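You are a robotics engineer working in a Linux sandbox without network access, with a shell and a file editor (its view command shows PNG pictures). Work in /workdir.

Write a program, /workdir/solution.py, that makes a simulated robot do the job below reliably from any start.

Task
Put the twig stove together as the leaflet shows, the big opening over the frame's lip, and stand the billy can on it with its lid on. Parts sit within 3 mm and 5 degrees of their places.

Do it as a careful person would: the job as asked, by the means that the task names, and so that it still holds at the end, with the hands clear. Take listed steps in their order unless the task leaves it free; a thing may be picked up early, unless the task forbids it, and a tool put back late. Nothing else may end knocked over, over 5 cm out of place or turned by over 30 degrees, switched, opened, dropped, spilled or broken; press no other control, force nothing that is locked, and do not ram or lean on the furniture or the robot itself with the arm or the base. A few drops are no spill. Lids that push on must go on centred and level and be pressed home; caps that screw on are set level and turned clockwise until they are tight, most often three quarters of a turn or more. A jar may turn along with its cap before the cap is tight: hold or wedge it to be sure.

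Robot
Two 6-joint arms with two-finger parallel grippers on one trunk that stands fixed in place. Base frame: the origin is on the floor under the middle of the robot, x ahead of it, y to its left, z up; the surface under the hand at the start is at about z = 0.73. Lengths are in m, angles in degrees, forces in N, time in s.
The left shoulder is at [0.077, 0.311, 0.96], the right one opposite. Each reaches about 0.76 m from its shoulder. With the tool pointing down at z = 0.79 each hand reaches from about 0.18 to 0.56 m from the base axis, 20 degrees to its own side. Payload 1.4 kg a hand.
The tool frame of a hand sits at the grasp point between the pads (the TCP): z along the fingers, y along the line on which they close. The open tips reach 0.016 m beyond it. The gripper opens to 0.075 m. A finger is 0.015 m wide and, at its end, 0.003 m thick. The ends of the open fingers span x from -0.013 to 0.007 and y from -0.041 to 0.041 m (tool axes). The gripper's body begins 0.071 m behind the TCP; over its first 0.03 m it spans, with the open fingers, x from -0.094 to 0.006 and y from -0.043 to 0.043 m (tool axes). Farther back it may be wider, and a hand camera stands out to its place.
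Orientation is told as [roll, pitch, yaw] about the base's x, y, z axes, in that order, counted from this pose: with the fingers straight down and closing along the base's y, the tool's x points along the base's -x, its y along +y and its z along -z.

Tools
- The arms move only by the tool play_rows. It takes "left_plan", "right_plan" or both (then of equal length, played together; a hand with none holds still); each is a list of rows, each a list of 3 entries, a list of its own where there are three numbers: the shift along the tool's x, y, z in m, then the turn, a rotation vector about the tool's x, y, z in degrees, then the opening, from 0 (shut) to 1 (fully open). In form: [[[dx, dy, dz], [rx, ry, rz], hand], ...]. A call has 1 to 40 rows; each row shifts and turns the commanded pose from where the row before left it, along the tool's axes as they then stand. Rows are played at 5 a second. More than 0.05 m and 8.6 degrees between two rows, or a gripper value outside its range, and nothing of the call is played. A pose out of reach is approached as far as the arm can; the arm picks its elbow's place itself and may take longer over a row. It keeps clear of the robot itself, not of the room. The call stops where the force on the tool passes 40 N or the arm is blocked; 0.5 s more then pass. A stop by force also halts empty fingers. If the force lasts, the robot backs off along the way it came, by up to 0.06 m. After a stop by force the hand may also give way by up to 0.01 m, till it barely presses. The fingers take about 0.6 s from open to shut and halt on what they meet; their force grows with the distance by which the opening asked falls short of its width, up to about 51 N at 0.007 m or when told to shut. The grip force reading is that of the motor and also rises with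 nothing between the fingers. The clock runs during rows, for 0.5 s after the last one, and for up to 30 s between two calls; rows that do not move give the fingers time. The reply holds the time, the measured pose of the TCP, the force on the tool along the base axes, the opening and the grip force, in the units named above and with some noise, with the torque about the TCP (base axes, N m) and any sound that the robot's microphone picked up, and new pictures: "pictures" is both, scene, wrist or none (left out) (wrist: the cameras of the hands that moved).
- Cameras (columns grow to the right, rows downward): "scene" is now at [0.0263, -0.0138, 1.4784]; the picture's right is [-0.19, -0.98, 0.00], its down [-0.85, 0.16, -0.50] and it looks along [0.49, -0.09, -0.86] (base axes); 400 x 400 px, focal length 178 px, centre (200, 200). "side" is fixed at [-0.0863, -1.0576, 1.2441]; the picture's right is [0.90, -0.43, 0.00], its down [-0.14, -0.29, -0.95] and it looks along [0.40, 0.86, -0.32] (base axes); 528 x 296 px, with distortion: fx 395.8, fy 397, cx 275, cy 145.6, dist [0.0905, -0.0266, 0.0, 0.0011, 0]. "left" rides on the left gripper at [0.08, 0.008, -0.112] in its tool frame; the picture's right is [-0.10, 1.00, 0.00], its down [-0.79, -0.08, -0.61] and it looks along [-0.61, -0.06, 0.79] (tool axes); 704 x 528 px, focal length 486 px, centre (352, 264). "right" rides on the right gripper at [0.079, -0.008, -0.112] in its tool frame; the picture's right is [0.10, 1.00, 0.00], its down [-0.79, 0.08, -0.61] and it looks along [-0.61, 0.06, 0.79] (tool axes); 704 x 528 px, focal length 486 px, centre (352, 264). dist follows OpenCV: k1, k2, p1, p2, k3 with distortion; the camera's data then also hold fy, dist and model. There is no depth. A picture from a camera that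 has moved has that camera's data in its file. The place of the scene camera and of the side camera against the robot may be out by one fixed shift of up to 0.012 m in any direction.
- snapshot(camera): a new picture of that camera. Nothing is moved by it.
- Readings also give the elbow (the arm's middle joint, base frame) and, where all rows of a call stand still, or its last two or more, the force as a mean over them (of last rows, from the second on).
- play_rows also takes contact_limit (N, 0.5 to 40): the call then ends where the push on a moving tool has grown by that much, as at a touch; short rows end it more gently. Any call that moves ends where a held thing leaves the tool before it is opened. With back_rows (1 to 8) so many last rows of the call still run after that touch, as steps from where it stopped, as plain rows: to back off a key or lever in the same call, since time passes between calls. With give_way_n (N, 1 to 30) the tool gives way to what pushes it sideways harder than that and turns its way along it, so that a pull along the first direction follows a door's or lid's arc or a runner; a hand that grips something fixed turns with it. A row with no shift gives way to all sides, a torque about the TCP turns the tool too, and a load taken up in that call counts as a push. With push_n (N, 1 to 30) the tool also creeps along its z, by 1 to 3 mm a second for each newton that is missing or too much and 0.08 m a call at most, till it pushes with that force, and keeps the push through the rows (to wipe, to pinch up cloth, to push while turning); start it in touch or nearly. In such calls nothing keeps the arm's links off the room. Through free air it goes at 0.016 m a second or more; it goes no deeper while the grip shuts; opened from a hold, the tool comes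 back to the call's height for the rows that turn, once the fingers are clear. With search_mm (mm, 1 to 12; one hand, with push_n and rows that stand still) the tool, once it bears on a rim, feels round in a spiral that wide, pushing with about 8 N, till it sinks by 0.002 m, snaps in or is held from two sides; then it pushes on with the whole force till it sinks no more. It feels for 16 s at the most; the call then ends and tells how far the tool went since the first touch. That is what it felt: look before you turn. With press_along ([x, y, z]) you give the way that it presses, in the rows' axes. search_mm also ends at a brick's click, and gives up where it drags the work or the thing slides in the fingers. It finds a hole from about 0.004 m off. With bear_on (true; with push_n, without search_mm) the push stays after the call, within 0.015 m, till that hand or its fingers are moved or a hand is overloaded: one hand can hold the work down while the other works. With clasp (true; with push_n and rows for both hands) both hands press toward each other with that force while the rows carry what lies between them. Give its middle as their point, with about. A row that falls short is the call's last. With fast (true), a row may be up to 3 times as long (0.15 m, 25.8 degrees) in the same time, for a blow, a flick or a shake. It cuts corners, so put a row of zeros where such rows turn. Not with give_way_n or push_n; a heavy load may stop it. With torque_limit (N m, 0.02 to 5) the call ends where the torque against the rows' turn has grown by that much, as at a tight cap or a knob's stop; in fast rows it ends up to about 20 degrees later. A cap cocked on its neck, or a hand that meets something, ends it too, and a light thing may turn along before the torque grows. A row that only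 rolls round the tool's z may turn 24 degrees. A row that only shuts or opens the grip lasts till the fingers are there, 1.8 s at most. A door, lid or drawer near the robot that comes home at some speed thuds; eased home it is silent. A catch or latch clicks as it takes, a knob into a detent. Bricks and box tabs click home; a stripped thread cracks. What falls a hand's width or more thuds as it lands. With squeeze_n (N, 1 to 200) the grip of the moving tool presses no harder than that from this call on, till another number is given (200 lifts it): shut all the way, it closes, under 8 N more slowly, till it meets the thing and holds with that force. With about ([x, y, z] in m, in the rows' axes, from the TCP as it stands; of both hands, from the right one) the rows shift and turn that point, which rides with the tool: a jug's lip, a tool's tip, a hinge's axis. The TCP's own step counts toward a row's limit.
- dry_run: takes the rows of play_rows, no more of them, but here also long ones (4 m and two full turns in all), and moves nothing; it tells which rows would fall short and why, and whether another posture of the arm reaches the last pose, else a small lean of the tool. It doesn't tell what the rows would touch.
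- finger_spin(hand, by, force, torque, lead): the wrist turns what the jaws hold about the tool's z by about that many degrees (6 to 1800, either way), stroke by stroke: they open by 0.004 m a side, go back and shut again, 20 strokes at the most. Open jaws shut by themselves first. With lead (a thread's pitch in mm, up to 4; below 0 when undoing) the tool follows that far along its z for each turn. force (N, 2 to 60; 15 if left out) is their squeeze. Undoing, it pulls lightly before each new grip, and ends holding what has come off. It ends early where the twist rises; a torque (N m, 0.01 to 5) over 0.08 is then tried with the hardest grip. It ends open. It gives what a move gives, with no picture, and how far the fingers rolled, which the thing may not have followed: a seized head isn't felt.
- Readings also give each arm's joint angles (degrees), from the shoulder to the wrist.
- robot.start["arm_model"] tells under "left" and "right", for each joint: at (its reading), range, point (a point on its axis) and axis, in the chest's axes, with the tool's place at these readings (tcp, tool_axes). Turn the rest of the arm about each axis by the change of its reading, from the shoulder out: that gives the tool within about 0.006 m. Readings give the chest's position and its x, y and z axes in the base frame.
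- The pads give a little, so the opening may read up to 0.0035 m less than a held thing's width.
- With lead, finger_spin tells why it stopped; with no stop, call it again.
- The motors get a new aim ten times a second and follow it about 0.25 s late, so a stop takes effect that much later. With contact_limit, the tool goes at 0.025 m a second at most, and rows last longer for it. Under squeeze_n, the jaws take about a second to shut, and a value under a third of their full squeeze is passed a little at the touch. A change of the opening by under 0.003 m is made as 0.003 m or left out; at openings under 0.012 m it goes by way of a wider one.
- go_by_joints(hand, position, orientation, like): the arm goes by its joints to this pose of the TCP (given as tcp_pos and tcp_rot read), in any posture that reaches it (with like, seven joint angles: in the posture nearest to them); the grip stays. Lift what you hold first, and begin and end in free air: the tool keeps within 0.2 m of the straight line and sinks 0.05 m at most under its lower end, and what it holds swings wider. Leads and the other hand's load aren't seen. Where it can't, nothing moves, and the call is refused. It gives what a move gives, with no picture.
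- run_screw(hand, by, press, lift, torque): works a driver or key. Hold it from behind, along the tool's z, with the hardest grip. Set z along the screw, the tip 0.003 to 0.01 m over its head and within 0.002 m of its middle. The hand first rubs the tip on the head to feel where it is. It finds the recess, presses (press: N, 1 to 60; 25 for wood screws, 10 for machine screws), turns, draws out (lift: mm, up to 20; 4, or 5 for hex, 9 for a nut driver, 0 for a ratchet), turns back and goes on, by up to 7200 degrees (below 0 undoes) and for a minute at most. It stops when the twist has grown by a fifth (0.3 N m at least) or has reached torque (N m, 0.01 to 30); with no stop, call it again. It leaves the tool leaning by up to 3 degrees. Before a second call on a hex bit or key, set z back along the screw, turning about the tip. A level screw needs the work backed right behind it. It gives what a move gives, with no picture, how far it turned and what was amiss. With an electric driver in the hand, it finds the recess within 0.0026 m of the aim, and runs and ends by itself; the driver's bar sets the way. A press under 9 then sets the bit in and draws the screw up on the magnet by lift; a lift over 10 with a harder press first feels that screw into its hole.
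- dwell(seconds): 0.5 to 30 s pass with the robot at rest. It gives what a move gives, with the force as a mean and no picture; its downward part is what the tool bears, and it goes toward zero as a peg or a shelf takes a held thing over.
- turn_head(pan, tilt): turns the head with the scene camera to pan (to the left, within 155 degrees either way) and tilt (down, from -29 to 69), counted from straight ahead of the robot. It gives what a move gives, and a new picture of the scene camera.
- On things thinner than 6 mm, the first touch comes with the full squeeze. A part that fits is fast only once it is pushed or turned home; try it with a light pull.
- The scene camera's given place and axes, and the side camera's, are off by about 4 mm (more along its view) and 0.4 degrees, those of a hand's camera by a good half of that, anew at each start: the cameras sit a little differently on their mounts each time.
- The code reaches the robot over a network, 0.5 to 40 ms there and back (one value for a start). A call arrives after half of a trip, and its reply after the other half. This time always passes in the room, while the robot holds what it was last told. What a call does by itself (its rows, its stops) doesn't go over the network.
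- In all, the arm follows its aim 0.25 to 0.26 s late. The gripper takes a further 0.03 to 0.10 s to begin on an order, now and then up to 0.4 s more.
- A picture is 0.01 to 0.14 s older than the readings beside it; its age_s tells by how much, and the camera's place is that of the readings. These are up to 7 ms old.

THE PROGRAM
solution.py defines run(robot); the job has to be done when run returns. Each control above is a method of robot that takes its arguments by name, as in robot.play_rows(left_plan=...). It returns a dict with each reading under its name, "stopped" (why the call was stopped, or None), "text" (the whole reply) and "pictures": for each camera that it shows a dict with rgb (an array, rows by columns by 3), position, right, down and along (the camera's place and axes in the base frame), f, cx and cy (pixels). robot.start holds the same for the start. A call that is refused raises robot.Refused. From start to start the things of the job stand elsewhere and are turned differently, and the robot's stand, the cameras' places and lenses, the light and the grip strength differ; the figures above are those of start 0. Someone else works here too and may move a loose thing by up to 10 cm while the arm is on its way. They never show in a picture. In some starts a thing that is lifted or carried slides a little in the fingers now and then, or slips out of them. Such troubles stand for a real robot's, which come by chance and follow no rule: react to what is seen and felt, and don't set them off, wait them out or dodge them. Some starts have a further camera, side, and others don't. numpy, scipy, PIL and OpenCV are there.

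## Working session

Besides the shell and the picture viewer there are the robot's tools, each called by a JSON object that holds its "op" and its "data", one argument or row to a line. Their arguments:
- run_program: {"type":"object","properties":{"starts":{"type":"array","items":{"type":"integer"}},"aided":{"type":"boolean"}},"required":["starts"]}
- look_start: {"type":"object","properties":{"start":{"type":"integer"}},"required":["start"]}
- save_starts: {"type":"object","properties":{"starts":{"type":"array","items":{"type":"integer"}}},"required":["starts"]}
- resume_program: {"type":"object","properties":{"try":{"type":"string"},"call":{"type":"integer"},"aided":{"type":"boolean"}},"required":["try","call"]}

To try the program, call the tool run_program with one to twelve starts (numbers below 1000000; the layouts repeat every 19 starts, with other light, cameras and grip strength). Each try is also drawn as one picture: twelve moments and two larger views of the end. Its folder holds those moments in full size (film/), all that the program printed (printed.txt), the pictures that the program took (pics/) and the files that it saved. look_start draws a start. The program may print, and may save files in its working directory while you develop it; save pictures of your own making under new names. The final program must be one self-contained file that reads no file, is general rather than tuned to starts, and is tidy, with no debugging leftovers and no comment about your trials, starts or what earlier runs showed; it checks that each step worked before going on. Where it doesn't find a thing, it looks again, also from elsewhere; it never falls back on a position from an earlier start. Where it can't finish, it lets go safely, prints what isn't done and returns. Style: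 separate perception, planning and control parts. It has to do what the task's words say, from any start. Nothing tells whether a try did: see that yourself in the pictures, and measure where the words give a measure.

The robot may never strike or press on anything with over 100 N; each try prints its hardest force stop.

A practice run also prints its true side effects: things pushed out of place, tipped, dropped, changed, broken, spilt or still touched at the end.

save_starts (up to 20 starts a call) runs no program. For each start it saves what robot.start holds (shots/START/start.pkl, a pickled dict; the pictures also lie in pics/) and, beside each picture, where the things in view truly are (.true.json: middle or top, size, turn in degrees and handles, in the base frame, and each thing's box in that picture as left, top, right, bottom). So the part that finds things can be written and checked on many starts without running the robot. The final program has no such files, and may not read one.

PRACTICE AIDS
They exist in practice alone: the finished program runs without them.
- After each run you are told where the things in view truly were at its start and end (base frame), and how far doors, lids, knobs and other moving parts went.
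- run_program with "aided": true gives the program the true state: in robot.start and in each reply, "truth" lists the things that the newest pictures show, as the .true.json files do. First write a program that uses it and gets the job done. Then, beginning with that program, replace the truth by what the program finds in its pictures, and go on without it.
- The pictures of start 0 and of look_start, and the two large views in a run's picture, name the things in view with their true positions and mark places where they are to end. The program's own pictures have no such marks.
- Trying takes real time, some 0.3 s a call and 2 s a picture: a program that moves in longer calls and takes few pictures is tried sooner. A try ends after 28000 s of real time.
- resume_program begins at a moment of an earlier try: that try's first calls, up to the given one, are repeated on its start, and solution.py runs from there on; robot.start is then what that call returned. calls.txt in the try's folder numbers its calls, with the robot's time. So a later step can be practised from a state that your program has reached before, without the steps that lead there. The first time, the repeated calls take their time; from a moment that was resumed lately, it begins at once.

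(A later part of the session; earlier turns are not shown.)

```bash
cd /workdir; cat src/07_*
```

```text
# ======================================================================================================
# Planning: clearance and routes
# ======================================================================================================

ROUTE_MARGIN = 22 * MM
FAR_ENOUGH = 50 * MM
KIT_HEIGHT = 0.11
NEIGHBOUR_GAP = 0.165
MAP_CELL, MAP_CORNER, MAP_SIZE = 2 * MM, np.array([0.1, -0.6]), np.array([400, 600])
PARKED = {side: backward(side, shift(0.27, y, 1.0) @ TOOL_DOWN)[0] for side, y in ((LEFT, 0.42), (RIGHT, -0.42))}


class Patch:
    """The kit's own part of the bench. Beside and behind it stand other people's things and the leaflet."""

    def __init__(self, footprints, bare_to=0.0):
        points, middles = np.vstack(footprints), [(f[:, 1].min() + f[:, 1].max()) / 2 for f in footprints]
        sides, cells = ConvexHull(points).equations, MAP_CORNER + MAP_CELL * np.indices(MAP_SIZE).transpose(1, 2, 0)
        self.rim = 22 * MM - (cells @ sides[:, :2].T + sides[:, 2]).max(-1)
        left, right = max(max(middles) + NEIGHBOUR_GAP, bare_to) / MM, (min(middles) - NEIGHBOUR_GAP) / MM
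        bench, back, wide = BENCH_Z / MM, points[:, 0].max() / MM + 15, (-2000, 2000)
        self.surroundings = room = Shape()
        room.bulk((200, 2000), (left, 2000), (0, bench + 30))
        room.bulk((470, 2000), (left, 2000), (0, bench + 195))
        room.bulk((200, 2000), (right, -2000), (0, bench + 195))
        for height in range(0, 400, 50):
            room.bulk((back + 0.35 * height, 2000), wide, (0, bench + height + 50))
        room.bulk((-2000, 140), wide, (0, 900))                                        # the robot's stand
        room.bulk((-2000, 70), (-90, 90), (0, 2000))                                   # and its neck

    def room(self, solids, points):
        """How far points are, seen from above, from solids and from the patch's rim; below 0 beyond them."""
        def cells(places):
            return np.clip((places[..., :2] - MAP_CORNER) / MAP_CELL + 0.5, 0, MAP_SIZE - 1).astype(np.int32)

        free = np.ones(MAP_SIZE, np.uint8)
        for shape, place in solids:
            cv2.fillConvexPoly(free, cv2.convexHull(cells(apply(place, shape.points))[:, ::-1].copy()), 0)
        outside, inside = (cv2.distanceTransform(part, cv2.DIST_L2, 5) for part in (free, 1 - free))
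        return np.minimum((outside - inside) * MAP_CELL, self.rim)[tuple(np.moveaxis(cells(points), -1, 0))]


def distance_to(solids, points):
    """Distance of points from solids, which are (shape, pose), as far as it matters."""
    result = np.full(points.shape[:-1], 2.2 * FAR_ENOUGH)
    for shape, place in solids:
        local = apply(inverse(place), points.reshape(-1, 3)).reshape(points.shape)
        near = np.maximum(shape.points.min(0) - local, local - shape.points.max(0)).max(-1) < result
        result[near] = np.minimum(result[near], shape.distance(local[near]))
    return result


def solids_of(scene, but=()):
    return [(thing.shape, place) for thing, place in scene.items() if thing not in but]


class Space:
    """The room that one arm has among solids, at one opening of its fingers and with one load.

    The hand is meant to work near the close solids, so its distance from those counts fourfold.
    """

    def __init__(self, patch, arm, solids, opening, close=(), load=(), other_arm=None, floor=BENCH_Z):
        self.patch, self.arm, self.solids, self.opening = patch, arm, solids, opening
        self.close, self.load, self.other_arm, self.floor = close, load, other_arm, floor

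    def clearance(self, joints):
        centres, radii = arm_balls(self.arm.side, joints, self.opening, self.load)
        distance = np.minimum(distance_to(self.solids, centres), self.patch.surroundings.distance(centres))
        distance = np.minimum(distance, centres[..., 2] - self.floor)
        if self.other_arm:
            between = cdist(centres.reshape(-1, 3), self.other_arm[0]) - self.other_arm[1] - 15 * MM
            distance = np.minimum(distance, between.min(1).reshape(distance.shape))
        distance = np.minimum(distance - radii, 4 * (distance_to(self.close, centres) - radii))
        return np.minimum(distance.min(-1), FAR_ENOUGH)


def joint_line(side, a, b, step):
    """Postures from a (left out) to b, the hand moving by about step between them."""
    ends = forward(side, np.array([a, b])).tool[:, :3, 3]
    count = int(np.ceil((np.linalg.norm(ends[1] - ends[0]) + 0.2 * abs(b - a).max()) / step))
    return np.linspace(a, b, max(count, 1) + 1)[1:]


def plan_route(space, goal, random):
    """Corner postures of a short clear way to goal, or None: a lazily checked random roadmap."""
    arm, ends = space.arm, np.array([space.arm.joints, goal])
    tools, end_clearance = forward(arm.side, ends).tool, space.clearance(ends)

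    def clear(joints):
        away = cdist(forward(arm.side, joints).tool[:, :3, 3], tools[:, :3, 3])
        return space.clearance(joints) > np.minimum((end_clearance - 2 * MM + 0.15 * away).min(1), ROUTE_MARGIN)

    if clear(joint_line(arm.side, *ends, 8 * MM)).all():
        return [goal]
    rises = [raised(tool, height) for tool in tools for height in (0.02, 0.05, 0.09, 0.13, 0.18)]
    scattered = tools[np.arange(200) % 2] @ twist(random.normal(size=(200, 6)) * np.repeat([0, 10 * DEG], 3))
    scattered[:, :3, 3] += random.normal(size=(200, 3)) * (0.05, 0.07, 0.05) + (-0.03, 0, 0.07)
    joints, slack = arm.solve(np.vstack([rises, scattered]))
    nodes = np.vstack([joints[slack > 2], PARKED[arm.side]])
    nodes = np.vstack([ends, nodes[clear(nodes)]])
    tips = forward(arm.side, nodes).tool[:, :3, 3]
    cost, checked = cdist(tips, tips) + 0.15 * cdist(nodes, nodes) + 0.02, set()
    for _ in range(1000):
        towards_goal, way = dijkstra(cost, indices=1, return_predecessors=True)[1], [0]
        if towards_goal[0] < 0:
            break
        while way[-1] != 1:
            way.append(towards_goal[way[-1]])
        for a, b in zip(way, way[1:]):
            if (a, b) not in checked and not clear(joint_line(arm.side, nodes[a], nodes[b], 8 * MM)).all():
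                cost[a, b] = cost[b, a] = 0
                break
            checked.add((a, b))
        else:
            return nodes[way[1:]]
    return None


# ======================================================================================================
# Planning: grips, and which arm takes which part to which seat
# ======================================================================================================

Grips = namedtuple('Grips', 'tools tilts widths opening rise')
Step = namedtuple('Step', 'parts base seats fitting')
Fitting = namedtuple('Fitting', 'depth push leeway play')
Move = namedtuple('Move', 'merit arm part grip seat')

HOVER = 12 * MM
THINNEST = 0.6 * MM                                  # of what the fingers may hold
AMPLE, PLENTY, GOOD, USABLE = 16, 12, 7, 1.5         # merits: a move's least slack, or clearance in mm


def grips(anchors, width, opening, rise, tilts=(-8, 0, 10, 20, 28, 36, 43, 50, 56)):
    """Tool poses in a thing's axes that pinch it across y at each anchor, from either end, at each tilt."""
    cases = list(itertools.product(anchors, (0, 180), tilts))
    tools = [anchor @ turn('z', flip) @ turn('y', -tilt) @ TOOL_DOWN @ shift(z=-PAD_MIDDLE)
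             for anchor, flip, tilt in cases]
    return Grips(np.array(tools), np.array([abs(tilt) for *_, tilt in cases]),
                 (max(THINNEST, (width - 4) * MM), (width + 4) * MM), opening * MM / FULL_OPENING, rise * MM)


PLATE_GRIPS = grips([shift(x * MM, 0, 87 * MM) for x in (-20, 0, 20)], width=2, opening=24, rise=34)
GRIPS = {
    FEED_PLATE: PLATE_GRIPS,
    VENT_PLATE: PLATE_GRIPS,
    GRATE: grips([shift(z=32 * MM) @ turn('z', 90)], width=6, opening=28, rise=30),
    BAR: grips([shift(z=22 * MM)], width=2, opening=22, rise=26),
    CAN: grips([turn('z', a) @ shift(0, 42.5 * MM, 57 * MM) for a in range(0, 360, 20)], width=5, opening=28, rise=34),
    LID: grips([shift(z=24 * MM) @ turn('z', a) for a in range(0, 180, 20)], width=19, opening=44, rise=30),
    FRAME: grips([turn('z', a) @ shift(52 * MM, 52 * MM, 58 * MM) @ turn('z', b)
                  for a in range(0, 360, 90) for b in (0, 90)], width=13, opening=40, rise=66),
}


def equal_turns(shape, any_turn=False):
    """The turns about its own axis in which a part may take its seat."""
    every = 20 if any_turn or not shape.symmetry else 360 // shape.symmetry
    return np.array([turn('z', angle) for angle in range(0, 360, every)])


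def lift_out(part, scene):
    """How far a part has to rise to be clear of what it stands in or on."""
    heights = np.arange(26, 130, 4) * MM
    points = apply(scene[part], part.shape.skeleton) + heights[:, None, None] * (0, 0, 1)
    below = [(part.parent.shape, scene[part.parent])] if part.parent in scene else []
    return heights[np.argmax(distance_to(below, points).min(1) > HOVER)]


def merits(arm, tools, heights, space=None):
    """The merit of each tool pose with the vertical way over it: reach, and clearance if a space is given."""
    joints, slack = arm.solve(tools[..., None, :, :] + [shift(z=height) - np.eye(4) for height in heights])
    merit = np.minimum(slack.min(-1), AMPLE)
    within = merit > 0
    if space and within.any():
        merit[within] = np.minimum(merit[within], space.clearance(joints[within]).min(-1) / MM)
    return merit


class MovePlanner:
    """Rates the ways in which the arms can take parts to their seats in a scene, real or imagined."""

    def __init__(self, world, patch):
        self.world, self.patch = world, patch

    def workspace(self, arm, part, solids, place):
        """The room for a hand that handles a part, close to the solids that stand at a place."""
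        close, others = [], []
        for shape, at in solids:
            (close if np.linalg.norm((at - place)[:2, 3]) < 80 * MM else others).append((shape, at))
        return Space(self.patch, arm, others, GRIPS[part.shape].opening, close)

    def picks(self, arm, part, scene):
        """The grips in which an arm can take up a part, or the one in which it holds it, and their merits."""
        if part.parent is arm.tool:
            by_edges = part.shape.sheet and abs(part.local[1, 1]) < 0.7
            return inverse(part.local)[None], np.array([-1 if by_edges else AMPLE])
        if part not in scene:
            return np.zeros((0, 4, 4)), np.zeros(0)
        options = GRIPS[part.shape]
        heights = np.linspace(0, max(options.rise, lift_out(part, scene)), 3)
        space = self.workspace(arm, part, solids_of(scene), scene[part.root])
        merit = merits(arm, scene[part] @ options.tools, heights, space)
        merit = np.minimum(merit, AMPLE - 0.002 * options.tilts ** 2)
        return options.tools[merit > 0], merit[merit > 0]

    def ease(self, part, scene):
        """The mean merit of the nine best grips on a part, since a seat may suit only some of them."""
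        return np.sort(np.concatenate([self.picks(arm, part, scene)[1] for arm in self.world.arms]))[-9:].sum() / 9

    def moves(self, step, scene, any_turn=False):
        """The best way to share out a step's parts among its seats, as a list of moves."""
        table = {}
        for part in step.parts:
            picks = {arm: self.picks(arm, part, scene) for arm in self.world.arms}
            for k in range(len(step.seats)):
                table[part, k] = max((self.move(arm, part, picks[arm], step, k, scene, any_turn) for arm in picks),
                                     key=lambda move: move.merit)
        choices = [[table[pair] for pair in zip(step.parts, order)]
                   for order in itertools.permutations(range(len(step.seats)))]
        return max(choices, key=lambda moves: min(m.merit for m in moves) + 0.1 * sum(m.merit for m in moves))

    def move(self, arm, part, picks, step, k, scene, any_turn=False):
        """The best way for an arm to take a part, in one of these grips, to a step's seat number k."""
        (tools, picking), base = picks, scene[step.base]
        if not len(tools):
            return Move(-100, arm, part, None, step.seats[k])
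        seats = step.seats[k] @ equal_turns(part.shape, any_turn and part.shape is CAN)
        placing = (base @ seats[:, None] @ tools).reshape(-1, 4, 4)
        heights = np.linspace(0, max(step.fitting.depth + HOVER, GRIPS[part.shape].rise), 4)
        reach = np.minimum(merits(arm, placing, heights), np.tile(picking, len(seats)))
        best = np.argsort(-reach)[:40]
        beside = [(part.shape, base @ seat) for seat in step.seats[:k] + step.seats[k + 1:]]
        space = self.workspace(arm, part, solids_of(scene, [part]) + beside, base)
        merit = np.minimum(reach[best], merits(arm, placing[best], heights, space))
        turned, grip = divmod(best[merit.argmax()], len(tools))
        return Move(merit.max(), arm, part, tools[grip], seats[turned])

    def rehearse(self, steps, scene, enough=0.0):
        """The least merit of all moves of these steps; the count ends once it is under enough."""
        scene, least = dict(scene), AMPLE
        for step in steps:
            for move in self.moves(step, scene, any_turn=True):
                scene[move.part], least = scene[step.base] @ move.seat, min(least, move.merit)
            if least < enough:
                break
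        return least

    def reach(self, step, scene, bases):
        """By reach alone, a step's merit for each of many places of its base."""
        table = np.full((len(step.parts), len(step.seats), len(bases)), -1.0)
        scene = {thing: scene[thing] for thing in scene if thing.root in [part.root for part in step.parts]}
        for arm in self.world.arms:
            picks = [self.picks(arm, part, scene) for part in step.parts]
            tools = np.vstack([tools for tools, _ in picks])
            if not len(tools):
                continue
            tools, index = np.unique(tools, axis=0, return_inverse=True)
            shares = np.split(index.ravel(), np.cumsum([len(picking) for _, picking in picks]))
            for (k, seat), turned in itertools.product(enumerate(step.seats), equal_turns(step.parts[0].shape)):
                near = np.linalg.norm((bases @ seat)[:, :2, 3] - SHOULDER[arm.side][:2], axis=1) < 0.68
                placing = merits(arm, bases[near, None] @ (seat @ turned @ tools), [step.fitting.depth + HOVER])
                for row, share, (_, picking) in zip(table[:, k], shares, picks):
                    row[near] = np.maximum(row[near], np.minimum(placing[:, share], picking).max(1, initial=-1))
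        return np.max([table[range(len(order)), order].min(0)
                       for order in itertools.permutations(range(len(step.seats)))], 0)


# ======================================================================================================
# Planning: shifting things on the bench, so that the arms reach them
# ======================================================================================================

Stroke = namedtuple('Stroke', 'merit arm thing handle grip goal')

BENCH_MARGIN = 7 * MM
HOLDER_LEEWAY, HOLDER_TURN = 36 * MM, 18
WAY_COST, STROKE_COST = 20, 1.5                      # in merit: of each metre of sliding, and of each stroke


def spots(places):
    """Coordinates of places on the bench in which distances tell how far a thing's rim has to slide."""
    return np.concatenate([places[..., :2, 3], 0.07 * places[..., :2, 0]], -1)


def keeps_clear(room, way):
    """Whether there is room enough after so long a way; near its start (the first) it may be as tight as there."""
    return room > np.minimum(BENCH_MARGIN, room[0] - 3 * MM + 0.3 * way)


class BenchPlanner(MovePlanner):
    """Finds better places for things on the bench, and the strokes that take them there."""

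    def imagined(self, thing, place, scene):
        """The scene with a thing, and all that it carries, at another place."""
        change = place @ inverse(scene[thing])
        return {**scene, **{member: change @ scene[member] for member in self.world.family(thing)}}

    def room_for(self, thing, places, scene):
        """Clearance of a thing at these places from the other things and from the patch's rim."""
        group = self.world.family(thing)
        points = np.vstack([apply(at, shape.skeleton) for shape, at in self.world.members(group)] + [np.zeros(3)])
        points = points[np.unique(np.round(points[:, :2] / (5 * MM)), axis=0, return_index=True)[1]]
        return self.patch.room(solids_of(scene, group), apply(places, points)).min(-1)

    def places_around(self, thing, centre, reach, spacing, turns, scene):
        """Free places for a thing on a grid around centre."""
        offsets = np.arange(-(reach // spacing), reach // spacing + 1) * spacing
        x, y, yaw = (axis.ravel() for axis in np.meshgrid(offsets, offsets, turns))
        x, y, yaw = np.array([x + centre[0, 3], y + centre[1, 3], yaw + yaw_of(centre)])[:, np.hypot(x, y) <= reach]
        places = twist(np.column_stack([x, y, 0 * x + BENCH_Z, 0 * x, 0 * x, yaw * DEG]))
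        return places[self.room_for(thing, places, scene) > BENCH_MARGIN]

    def stroke(self, thing, goal, scene):
        """The best way for a free hand to slide a thing straight to goal, or None."""
        group = self.world.family(thing)
        path = np.vstack([[scene[thing]], line(scene[thing], goal, 10)])
        way = np.linalg.norm(spots(path) - spots(path[0]), axis=1)
        if not keeps_clear(self.room_for(thing, path, scene) + 2 * MM, way).all():
            return None
        handles = [member for member in group if member.shape in GRIPS
                   and (member is thing or thing.shape is REST or member.shape in (FEED_PLATE, VENT_PLATE))]
        found = []
        for arm, handle in itertools.product(self.world.arms, handles):
            tools, merit = self.picks(arm, handle, scene)
            if self.world.held(arm) or not len(tools):
                continue
            options, grip = GRIPS[handle.shape], inverse(scene[thing]) @ scene[handle] @ tools
            on_the_way = Space(self.patch, arm, solids_of(scene, group), options.opening)
            merit = np.minimum(merit, merits(arm, path[:, None] @ grip, [0], on_the_way).min(0))
            merit = np.minimum(merit, merits(arm, goal @ grip, [0, options.rise / 2, options.rise], on_the_way))
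            found.append(Stroke(merit.max() - 3 * (handle is not thing), arm, thing, handle, tools[merit.argmax()], goal))
        return max((stroke for stroke in found if stroke.merit > USABLE), key=lambda s: s.merit, default=None)

    def better_place(self, thing, worth, scene, turns=(0,)):
        """The stroke that does most for the worth of a scene by shifting a thing, or None. Holders stay near home."""
        if thing.shape in GRIPS:
            price, places = WAY_COST, self.places_around(thing, scene[thing], 0.2, 40 * MM, turns, scene)
        else:
            price, places = 3 * WAY_COST, self.places_around(thing, thing.home, HOLDER_LEEWAY, HOLDER_LEEWAY / 3.01,
                                                             np.linspace(-HOLDER_TURN, HOLDER_TURN, 5), scene)
        costs = STROKE_COST + price * np.linalg.norm(spots(places) - spots(scene[thing]), axis=1)
        now = worth(scene)
        best, chosen = now if now > USABLE else -np.inf, None
        for k in np.argsort(costs)[:300]:
            if PLENTY - costs[k] <= best:
                break
            value = min(worth(self.imagined(thing, places[k], scene)), PLENTY)
            stroke = self.stroke(thing, places[k], scene) if value > max(best + costs[k], USABLE) else None
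            if stroke:
                best, chosen = value - costs[k], stroke
        return chosen

    def free_place(self, arm, part, grip, scene):
        """The merit of putting a part down in this grip, and the free place on the bench for it, near its home."""
        places = self.places_around(part, part.home, 0.5, 20 * MM, np.arange(-180, 180, 30), scene)
        options = GRIPS[part.shape]
        space = Space(self.patch, arm, solids_of(scene, [part]), options.opening)
        merit = merits(arm, places @ grip, [0, options.rise], space)
        if not (merit > 0).any():
            return -1, None
        costs = 2 * WAY_COST * np.linalg.norm(spots(places) - spots(part.home), axis=1)
        best = np.argmax(np.where(merit > 0, merit - costs, -np.inf))
        return merit[best], places[best]


class SitePlanner:
    """Finds the frame a site at which the arms reach the seats of some steps, and a way to slide it there."""

    def __init__(self, planner, frame, steps, scene):
        self.planner, self.frame, self.steps = planner, frame, steps
        sites = planner.places_around(frame, scene[frame], 0.3, 14 * MM, np.arange(-180, 180, 12), {})
        self.places = np.vstack([[scene[frame]], sites])
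        tree = KDTree(spots(self.places))
        self.links = tree.sparse_distance_matrix(tree, 21 * MM, output_type='coo_matrix').tocsr()
        self.apart = np.linalg.norm(tree.data - tree.data[0], axis=1)
        self.reach = np.full(len(self.places), float(AMPLE))
        for step in steps:
            if step.base is frame and step.parts[0].shape is not CAN:
                usable = self.reach > USABLE
                self.reach[usable] = np.minimum(self.reach[usable], planner.reach(step, scene, self.places[usable]))

    def _ways(self, scene):
        """For each site the cost of the way there, and the site before it on that way."""
        free = keeps_clear(self.planner.room_for(self.frame, self.places, scene), self.apart)
        lengths, before = dijkstra(self.links.multiply(np.where(free, 1, 1000)), indices=0, limit=1,
                                   return_predecessors=True)
        return np.where(self.reach > USABLE, WAY_COST * lengths, np.inf), before

    def _strokes(self, site, before, scene):
        """The strokes, three at most, that take the frame along the way to a site; none if there are no such."""
        way, strokes = [], []
        while site > 0:
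            way, site = way + [site], before[site]
        while way and len(strokes) < 3:
            tries = ((k, self.planner.stroke(self.frame, self.places[way[k]], scene)) for k in range(0, len(way), 2))
            left, stroke = next((pair for pair in tries if pair[1]), (0, None))
            if not stroke:
                return []
            way, strokes = way[:left], strokes + [stroke]
            scene = self.planner.imagined(self.frame, stroke.goal, scene)
        return [] if way else strokes

    def promise(self, scene):
        """By reach alone, the merit of the best site that the things of a scene leave open, less part of its cost."""
        return (self.reach - self._ways(scene)[0] / 3).max()

    def best(self, scene):
        """The merit of the best site in a scene, and the first stroke towards it."""
        costs, before = self._ways(scene)
        score, merit, first = -100, -100, None
        for k in np.argsort(costs - self.reach)[:80]:
            if self.reach[k] - costs[k] < score + 0.5:
                break
            needed = max(USABLE, score + costs[k])
            exact = self.planner.rehearse(self.steps, self.planner.imagined(self.frame, self.places[k], scene), needed)
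            strokes = self._strokes(k, before, scene) if exact > needed else []
            if strokes and exact - STROKE_COST * (len(strokes) - 1) > needed:
                score, merit, first = exact - costs[k] - STROKE_COST * (len(strokes) - 1), exact, strokes[0]
        return merit, first

    def plan(self, scene, movable):
        """The same, but if no good site is open, the first stroke may take another thing out of the way."""
        merit, first = self.best(scene)
        for thing in movable:
            stroke = self.planner.better_place(thing, self.promise, scene) if merit < GOOD else None
            if stroke:
                cleared = self.best(self.planner.imagined(thing, stroke.goal, scene))[0]
                if cleared > max(merit + STROKE_COST, USABLE):
                    merit, first = cleared, stroke
        return merit, first


# ======================================================================================================
# Planning: where a hand camera should look from
# ======================================================================================================

View = namedtuple('View', 'worth arm joints')


def live_space(world, patch, arm, opening=None, other_postures=()):
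    """The room that an arm has now. While a thing is lost, that is only what lies above the kit."""
    other = world.other(arm)
    floor = BENCH_Z + KIT_HEIGHT * any(thing.lost for thing in world.things)
    centres, radii = arm_balls(other.side, np.array([other.joints, *other_postures]), other.opening, world.load(other))
    return Space(patch, arm, solids_of(world.scene()), arm.opening if opening is None else opening, load=world.load(arm),
                 other_arm=(centres.reshape(-1, 3), np.tile(radii, len(centres))), floor=floor)


class ViewPlanner:
    """Draws camera poses that an arm can take around a point, and rates what they would show."""

    def __init__(self, world, space, random):
        self.world, self.space, self.arm, self.random = world, space, space.arm, random

    def _poses(self, middle, distances, elevations, avoid):
        count = 5000
        azimuth, roll = self.random.uniform(-np.pi, np.pi, (2, count))
        angles = np.column_stack([azimuth, np.pi / 2 + self.random.uniform(*elevations, count) * DEG, roll])
        cameras = np.tile(np.eye(4), (count, 1, 1))
        cameras[:, :3, :3] = Rotation.from_euler('ZYZ', angles).as_matrix()
        cameras[:, :3, 3] = middle - cameras[:, :3, 2] * self.random.uniform(*distances, (count, 1))
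        cameras = cameras @ turn('x', -9)
        joints, slack = self.arm.solve(cameras @ inverse(self.arm.camera.local))
        keep = slack > 8
        for place in avoid:
            keep &= np.linalg.norm(cameras[:, :3, 3] - place, axis=1) > 0.08
        cameras, joints = cameras[keep][:400], joints[keep][:400]
        keep = self.space.clearance(joints) > 30 * MM if len(joints) else []
        return list(zip(cameras[keep], joints[keep]))[:50]

    def _ranked(self, poses, worth):
        views = [View(worth(camera) - 0.02 * abs(joints - self.arm.joints).max(), self.arm, joints)
                 for camera, joints in poses]
        return sorted(views, key=lambda view: -view.worth)

    def whole(self, thing, avoid):
        """Views, best first, that show all of a thing; on the bench, however it is turned."""
        group, halo = self.world.family(thing), Shape()
        points = np.vstack([apply(at, shape.skeleton) for shape, at in self.world.members(group)])
        radius, height = np.hypot(*points[:, :2].T).max(), points[:, 2].max()
        halo.circle((0, 0, 0), radius / MM)
        halo.circle((0, 0, height / MM), 0.7 * radius / MM)
        middle = apply(thing.pose, np.array([0, 0, height / 3]))

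        def worth(camera):
            if thing.on_bench and not thing.fallen:
                share = len(self.world.shown(self.arm, camera, group, [(halo, np.eye(4))]).points) / len(halo.points)
            else:
                share = 3 * len(self.world.shown(self.arm, camera, group).points) / len(thing.shape.points)
            edge_on = thing.shape.edge_on((inverse(thing.pose) @ camera)[:3, 3])
            return share - edge_on - np.linalg.norm(camera[:3, 3] - middle)

        near = self._poses(middle, (0.17 + radius, 0.27 + radius), (32, 75), avoid)
        return self._ranked(near or self._poses(middle, (0.2 + radius, 0.42 + radius), (15, 75), avoid), worth)

    def fitting(self, part, base):
        """Views, best first, that tell where a part is against its base."""
        lever = np.diag([1, 1, 0.3, 0.05 ** 2, 0.05 ** 2, 0.05 ** 2 * bool(part.shape.symmetry)])

        def doubt(camera, thing):
            slopes = self.world.shown(self.arm, camera, [thing]).slopes
            usable = len(slopes) > 2 * FEWEST_POINTS and not thing.shape.edge_on((inverse(thing.pose) @ camera)[:3, 3])
            information = edge_information(slopes, np.full(len(slopes), 0.15 * usable))[0]
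            return np.linalg.inv(information + np.linalg.inv(spread(4, 4)))

        def worth(camera):
            return -np.sqrt(np.trace((doubt(camera, part) + doubt(camera, base)) @ lever)) / MM

        middle = part.pose[:3, 3] * (1, 1, 0) + (0, 0, (3 * part.pose[2, 3] + base.pose[2, 3]) / 4)
        return self._ranked(self._poses(middle, (0.22, 0.36), (15, 60), ()), worth)
```

```bash
cd /workdir; cat src/07x* src/08*
```

```text
# ======================================================================================================
# Planning: taking up a fallen sheet in any grip, and passing it from hand to hand
# ======================================================================================================

Rescue = namedtuple('Rescue', 'merit arm options grip held')
Handover = namedtuple('Handover', 'posture grip')

FINGER_TIP = 9 * MM                                  # ahead of the pads' middle
RESCUE_LIFT = 0.1
LEAST_PITCH = 35 * DEG                               # keeps the gripper's body off the bench


def rim_grips(shape, pry=0, depth=16):
    """Grips on a sheet's faces, all round its rim.

    With the tool pried up from the sheet's plane, one finger hooks under the rim and the other bears on top.
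    """
    slant, anchors = depth * np.tan(pry * DEG), []
    for angle, share in itertools.product((0, 90, 180, 270), (-0.7, -0.35, 0, 0.35, 0.7)):
        along, _, across = shape.half[::-1 if angle % 180 else 1]
        rim = shape.middle @ turn('y', angle) @ shift(share * along, 0, across)
        anchors.append(rim @ turn('x', pry) @ shift(0, -slant * MM / 2, FINGER_TIP - depth * MM))
    options = grips(anchors, width=2, opening=abs(slant) + 16, rise=30, tilts=(-45, -22, 0, 22, 45))
    return options._replace(tilts=(options.tilts + abs(pry)) / 2, widths=(THINNEST, (abs(slant) + 7) * MM))


def edge_grips(strips, width):
    """Grips from either face on the two edges of strips of a sheet, which run along x."""
    anchors = [strip @ turn('x', angle) @ shift(z=FINGER_TIP - MM) for strip in strips for angle in (-90, 90)]
    return grips(anchors, width, opening=width + 16, rise=26, tilts=(-12, 0, 12, 24))


RIM_GRIPS = {shape: rim_grips(shape) for shape in (BAR, FEED_PLATE, VENT_PLATE)}
PRYING_GRIPS = [rim_grips(VENT_PLATE, sign * pry, depth)
                for pry, depth in ((25, 16), (40, 14), (55, 11)) for sign in (-1, 1)]
EDGE_GRIPS = {
    BAR: [edge_grips([shift(x * MM, 0, 12 * MM) for x in (-38, -25, 25, 38)], width=24)],
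    FEED_PLATE: [edge_grips([shift(z=15 * MM)], width=30),
                 edge_grips([shift(x * MM, 0, 52 * MM) @ turn('y', 90) for x in (-39.75, 39.75)], width=19.5)],
    VENT_PLATE: [],
}
BENCH = block_shape(4000, 4000, BENCH_Z / MM, symmetry=1)


def backed_off(tool, length):
    return tool @ shift(z=-length)


class RescuePlanner:
    """Finds a way to get hold of a fallen sheet, and to pass it on till a hand holds it as it needs to."""

    def __init__(self, planner, random):
        self.planner, self.world, self.patch, self.random = planner, planner.world, planner.patch, random

    def _grip_merits(self, arm, part, options, scene):
        tools = scene[part] @ options.tools
        ways = np.stack([backed_off(tools, 3 * MM), backed_off(tools, options.rise / 2), backed_off(tools, options.rise),
                         raised(tools, RESCUE_LIFT / 2), raised(tools, RESCUE_LIFT)], 1)
        low = [thing for thing in scene if thing.shape in (RACK, REST)]
        close = [(BENCH, np.eye(4))] + [(thing.shape, scene[thing]) for thing in low]
        space = Space(self.patch, arm, solids_of(scene, [part] + low), options.opening, close, floor=0)
        merit = np.full(len(tools), -1.0)
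        steep = tools[:, 2, 2] < -np.sin(LEAST_PITCH)
        merit[steep] = merits(arm, ways[steep], [0], space).min(1)
        return merit

    def rescue(self, part, scene):
        """The best way to take up a fallen sheet. Chance has a say, so that a grip that fails is not tried for ever."""
        rim, best = RIM_GRIPS[part.shape], Rescue(-1, None, None, None, None)
        kinds = [(options, options) for options in EDGE_GRIPS[part.shape] + [rim]]
        kinds += [(options, rim) for options in PRYING_GRIPS * (part.shape is not BAR)]
        for arm, (options, held) in itertools.product(self.world.arms, kinds):
            merit = self._grip_merits(arm, part, options, scene)
            merit *= (merit > USABLE) * (1 - options.tilts / 150) * self.random.uniform(0.85, 1, len(merit))
            if merit.max() > best.merit:
                best = Rescue(merit.max(), arm, options, options.tools[merit.argmax()], held.tools[merit.argmax()])
        return best

    def _meetings(self, arm, part, tools, scene):
        """For each grip of the other hand the best posture in which an arm can offer a part, and its merit."""
        taker, count = self.world.other(arm), 12000
        places = np.tile(np.eye(4), (count, 1, 1))
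        places[:, :3, :3] = Rotation.from_quat(self.random.normal(size=(count, 4))).as_matrix()
        places[:, :3, 3] = self.random.uniform((0.3, -0.08, 0.97), (0.45, 0.08, 1.08), (count, 3))
        places = places @ inverse(part.shape.middle)
        postures, slack = arm.solve(places @ inverse(part.local))
        places, postures = places[slack > PLENTY][:500], postures[slack > PLENTY][:500]
        free = Space(self.patch, arm, solids_of(scene), arm.opening, load=self.world.load(arm)).clearance(postures) > 40 * MM
        places, postures = places[free], postures[free]
        found = []
        for grip in tools:
            way = np.array([grip, backed_off(grip, 40 * MM)])
            reach = taker.solve(places[:, None] @ way)[1].min(1)
            k = reach.argmax()
            space = Space(self.patch, taker, solids_of(scene), 0.4, other_arm=arm_balls(arm.side, postures[k], 0.4))
            found.append((postures[k], merits(taker, places[k] @ way, [0], space).min()))
        return [np.array(column) for column in zip(*found)]

    def handover(self, arm, part, steps, scene):
        """The best way to pass a part to the other hand, or None.

        That hand should be able to do one of these steps with it; else it takes it low down, to pass it back.
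        """
        taker, standard, rim = self.world.other(arm), GRIPS[part.shape].tools, RIM_GRIPS[part.shape].tools
        postures, merit = self._meetings(arm, part, standard, scene)
        for step in steps:
            move = max((self.planner.move(taker, part, (standard, merit), step, k, scene) for k in range(len(step.seats))),
                       key=lambda move: move.merit)
            if move.merit > USABLE:
                return Handover(postures[(standard == move.grip).all((1, 2)).argmax()], move.grip)
        postures, merit = self._meetings(arm, part, rim, scene)
        away = np.linalg.norm(backed_off(rim, 0.06)[:, :3, 3] - standard[:, :3, 3].mean(0), axis=1)
        k = np.argmax(np.minimum(merit, PLENTY) * away)
        return Handover(postures[k], rim[k]) if merit[k] > USABLE else None


# ======================================================================================================
# Control
# ======================================================================================================

BRISK, STEADY, GENTLE = 36 * MM, 22 * MM, 7 * MM         # way per row
FRICTION = np.array([0.12, 0.68, 0.45, 0.42, 0.18, 0.12]) * DEG      # by which a turning joint trails its command
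TRIM_GAINS = np.array([0.8, 0.8, 0.45, 0.45, 0.8, 0.8])              # lower for the joints that stick and slip
SLIGHT_TURN, SCATTER, MOST_BIAS = 0.15 * DEG, 1.5 * DEG, 4 * DEG
ROWS_PER_CALL = 40
MISS_WEIGHTS = np.array([1, 1, 0.4, 0.03, 0.03, 0.05])
HEADROOM = 20 * MM


def reading(reply, side):
    rotation = Rotation.from_euler('xyz', reply[side + '_tcp_rot'], degrees=True).as_matrix()
    return pose(rotation, reply[side + '_tcp_pos']) @ TOOL_DOWN


def miss(actual, wanted):
    """How far something is off its pose, with most weight on where it is sideways."""
    turned = motion_between(wanted, actual)[3:]
    return np.linalg.norm(np.r_[actual[:3, 3] - wanted[:3, 3], wanted[:3, :3] @ turned] * MISS_WEIGHTS)


def directions(start, path):
    """The way, from -1 to 1, in which each joint is turning at each posture of a path."""
    ways, behind = [], start
    for posture in path:
        behind = np.clip(behind, posture - SLIGHT_TURN, posture + SLIGHT_TURN)
        ways.append((posture - behind) / SLIGHT_TURN)
    return np.array(ways)


class Drive:
    """Moves one arm. Its soft joints come to rest short of their command, so it aims that much beyond."""

    def __init__(self, robot, world, arm):
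        self.robot, self.world, self.arm = robot, world, arm
        self.command = forward(arm.side, arm.read).tool
        self.aim, self.bias = arm.joints, np.zeros(6)    # the last posture asked for, and each joint's steady lag
        self.width = FULL_OPENING

    @property
    def dropped(self):
        """The part that the hand should hold, if its fingers have shut on nothing."""
        return self.world.held(self.arm) if self.width < THINNEST else None

    def _play(self, rows):
        side = self.arm.side
        for first in range(0, len(rows), ROWS_PER_CALL):
            plan = [[row[:3].tolist(), (row[3:] / DEG).tolist(), float(self.arm.opening)]
                    for row in rows[first:first + ROWS_PER_CALL]]
            try:
                reply = self.robot.play_rows(**{side + '_plan': plan})
            except self.robot.Refused as refusal:
                self.command = forward(side, self.arm.read).tool
                raise Failure(f'a move of the {side} arm was refused ({refusal})') from refusal
            for arm in self.world.arms:
                self.world.take_reading(arm, reading(reply, arm.side))
            self.width = reply[side + '_grip_width']
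            if reply['stopped']:
                self.command = reading(reply, side)
                raise Failure(f'the {side} arm was stopped ({reply["stopped"]})')
            if self.dropped:
                raise Failure(f'the {self.dropped.name} has slipped out')

    def _trim(self, wanted):
        """Learns from how far the joints are off a posture. Too large a bias is moved into the command."""
        side, short = self.arm.side, wanted - self.arm.joints
        self.bias = self.bias + short - (1 - TRIM_GAINS) * np.clip(short, -SCATTER, SCATTER)
        if abs(self.bias).max() > MOST_BIAS:
            self.command, self.bias = forward(side, backward(side, self.command)[0] - self.bias).tool, np.zeros(6)

    def follow(self, path, pace, touching=False):
        """Goes through these postures (true joint angles) and comes to rest."""
        arm, rows, path = self.arm, [], np.array(path)
        commands = path - arm.error_at(path) + self.bias + FRICTION * directions(arm.joints, path)
        for target in forward(arm.side, np.clip(commands, JOINT_LOW, JOINT_HIGH)).tool:
            motion = motion_between(self.command, target)
            count = int(max(np.linalg.norm(motion[:3]) / (1.3 * pace), np.linalg.norm(motion[3:]) / (8 * DEG))) + 1
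            for place in line(self.command, target, count):
                rows.append(motion_between(self.command, place))
                self.command = place
        self.aim = path[-1]
        self._play(rows + [np.zeros(6)])
        if not touching:
            self._trim(self.aim)

    def travel(self, corners):
        """Goes along a route, with a short rest at each corner so as not to cut it."""
        path, last, pace = [], self.arm.joints, STEADY if self.world.held(self.arm) else BRISK
        for corner in corners:
            path += [*joint_line(self.arm.side, last, corner, pace), corner]
            last = corner
        self.follow(path, pace)

    def _postures(self, places, body):
        joints, slack = self.arm.solve(places @ inverse(body.pose) @ self.arm.tool.pose)
        if slack[-1] < -3:
            raise Failure(f'the {self.arm.side} arm does not reach that far')
        return joints

    def glide(self, goal, body, touching=False):
        """Takes the tool, or a body that goes with it, straight to goal."""
        places = line(body.pose, goal, int(gap(body.pose, goal) / GENTLE) + 1)
        self.follow(self._postures(places, body), GENTLE, touching)

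    def rise(self, height):
        self.glide(raised(self.arm.tool.pose, height), self.arm.tool)

    def relax(self):
        """Stops pushing, if something holds the arm off its aim."""
        if gap(forward(self.arm.side, self.aim).tool, self.arm.pose) > 4 * MM:
            self.follow([self.arm.joints], GENTLE, touching=True)

    def retreat(self, height):
        """Takes the tool up by height: straight, or as much back along its fingers as the reach demands."""
        tool = self.arm.tool.pose
        back = tool @ shift(z=height / min(tool[2, 2], -0.5))
        goals = line(raised(tool, height), back, 3)
        goals = np.vstack([[raised(tool, height)], goals])
        self.glide(goals[np.argmax(np.minimum(self.arm.solve(goals)[1], 1))], self.arm.tool)

    def settle(self, goal, body, tolerance, tries=6):
        """Brings a body that goes with the tool to goal, going by the readings; tells how far off it stays."""
        stuck = 0
        for _ in range(tries):
            before = miss(body.pose, goal)
            if before < tolerance or stuck == 2:
                break
            self.glide(goal, body)
            stuck = stuck + 1 if miss(body.pose, goal) > max(0.9 * before, 5 * MM) else 0
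        return miss(body.pose, goal)

    def sink(self, seat, body, low, stride, push):
        """Lowers a body over a seat till it is low, or lags by push behind its aim; tells its height.

        It may touch things on the way, so it is trimmed only sideways.
        """
        aim = height = body.pose[2, 3] - seat[2, 3]
        for _ in range(20):
            if height < low or height - aim > push:
                break
            aim -= min(stride, height - low + 1.3 * MM)
            self.glide(raised(seat, aim), body, touching=True)
            height = body.pose[2, 3] - seat[2, 3]
            self._trim(self._postures(raised(seat, height)[None], body)[0])
        return height

    def drag(self, goal, body):
        """Slides a body over the bench to goal, aiming beyond it by as much as it stays behind."""
        aim = goal
        for _ in range(3):
            self.glide(aim, body, touching=True)
            behind = motion_between(body.pose, goal) * (1, 1, 0, 0, 0, 1)
            if not 2.5 * MM < gap(twist(behind), np.eye(4)) < 30 * MM:
                break
            aim = aim @ twist(0.8 * behind)

    def set_fingers(self, opening):
        self.arm.opening = opening
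        self._play([np.zeros(6)] * 4)

    def arrive(self, goal):
        """Takes the tool straight to goal; tells whether it got there without meeting anything."""
        tool = self.arm.tool
        self.glide(goal, tool, touching=True)
        return gap(tool.pose, goal) < 9 * MM and self.settle(goal, tool, 1.5 * MM) < 4 * MM

    def shut(self, widths):
        """Shuts the fingers; tells whether they halt between these two widths."""
        self.set_fingers(0.0)
        return widths[0] < self.width < widths[1]

    def back_out(self, opening):
        """Eases off, opens the fingers and draws them back along their length."""
        self.relax()
        self.set_fingers(opening)
        self.glide(backed_off(self.arm.tool.pose, 35 * MM), self.arm.tool)

    def picture(self):
        return self.robot.snapshot(camera=self.arm.side)['pictures'][self.arm.side]


class Pilot:
    """Takes the arms about the bench, clear of the things and of each other."""

    def __init__(self, robot, world, random):
        self.world, self.random, self.patch = world, random, None
        self.drives = {arm: Drive(robot, world, arm) for arm in world.arms}

    def space(self, arm, opening=None, other_postures=()):
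        return live_space(self.world, self.patch, arm, opening, other_postures)

    def withdraw(self, arm):
        """Lifts a hand till neither it nor its load is in or against anything, straight up if it reaches."""
        space, tool = self.space(arm), arm.tool.pose
        space.other_arm = None
        if space.clearance(arm.joints[None])[0] >= 4 * MM:
            return
        up, back, inward = np.array([0, 0, 1]), -tool[:3, 2], SHOULDER[arm.side] - tool[:3, 3]
        inward /= np.linalg.norm(inward)
        for way in (up, (up + back) / 2, back, (2 * up + inward) / 3, (up + inward) / 2, (up + 3 * inward) / 4):
            goals = np.array([shift(*way * length) @ tool for length in np.arange(5, 140, 5) * MM])
            joints, slack = arm.solve(goals)
            way_out = (space.clearance(joints) > 8 * MM) & (slack > -3)
            if way_out.any():
                return self.drives[arm].glide(goals[way_out.argmax()], arm.tool)
        raise Failure(f'the {arm.side} hand cannot get clear')

    def make_way(self, arm, postures):
        """Parks the other arm if it is near any of these postures of an arm."""
        space = self.space(arm)
        space.solids = []
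        beside_other = space.clearance(postures)
        space.other_arm = None
        if (beside_other < np.minimum(space.clearance(postures), 40 * MM)).any():
            self.park(self.world.other(arm))

    def try_route(self, arm, goal, opening):
        """Takes an arm to a posture if there is a clear route past the other one; tells if so."""
        self.withdraw(arm)
        route = plan_route(self.space(arm, max(arm.opening, opening)), goal, self.random)
        if route is not None:
            arm.opening = opening
            self.drives[arm].travel(route)
        return route is not None

    def park(self, arm):
        if abs(arm.joints - PARKED[arm.side]).max() > 6 * DEG and not self.try_route(arm, PARKED[arm.side], arm.opening):
            raise Failure(f'there is no clear way back for the {arm.side} arm')

    def travel(self, arm, goal, opening):
        """Takes an arm to a posture by a clear route; the other one makes way if it has to."""
        self.make_way(arm, goal[None])
        if not self.try_route(arm, goal, opening):
            self.park(self.world.other(arm))
            if not self.try_route(arm, goal, opening):
                raise Failure(f'there is no clear way for the {arm.side} arm')

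    def hover(self, arm, tool, height, opening):
        """Takes the tool to a height over a pose, or a little more, and tells the postures of the way down."""
        heights = (height + HEADROOM, height + HEADROOM / 2, height, height / 2, 0)
        joints, slack = arm.solve(np.array([raised(tool, height) for height in heights]))
        self.make_way(arm, joints)
        self.travel(arm, joints[0 if slack[0] > 3 else 1 if slack[1] > 3 else 2], opening)
        return joints[2:]
```

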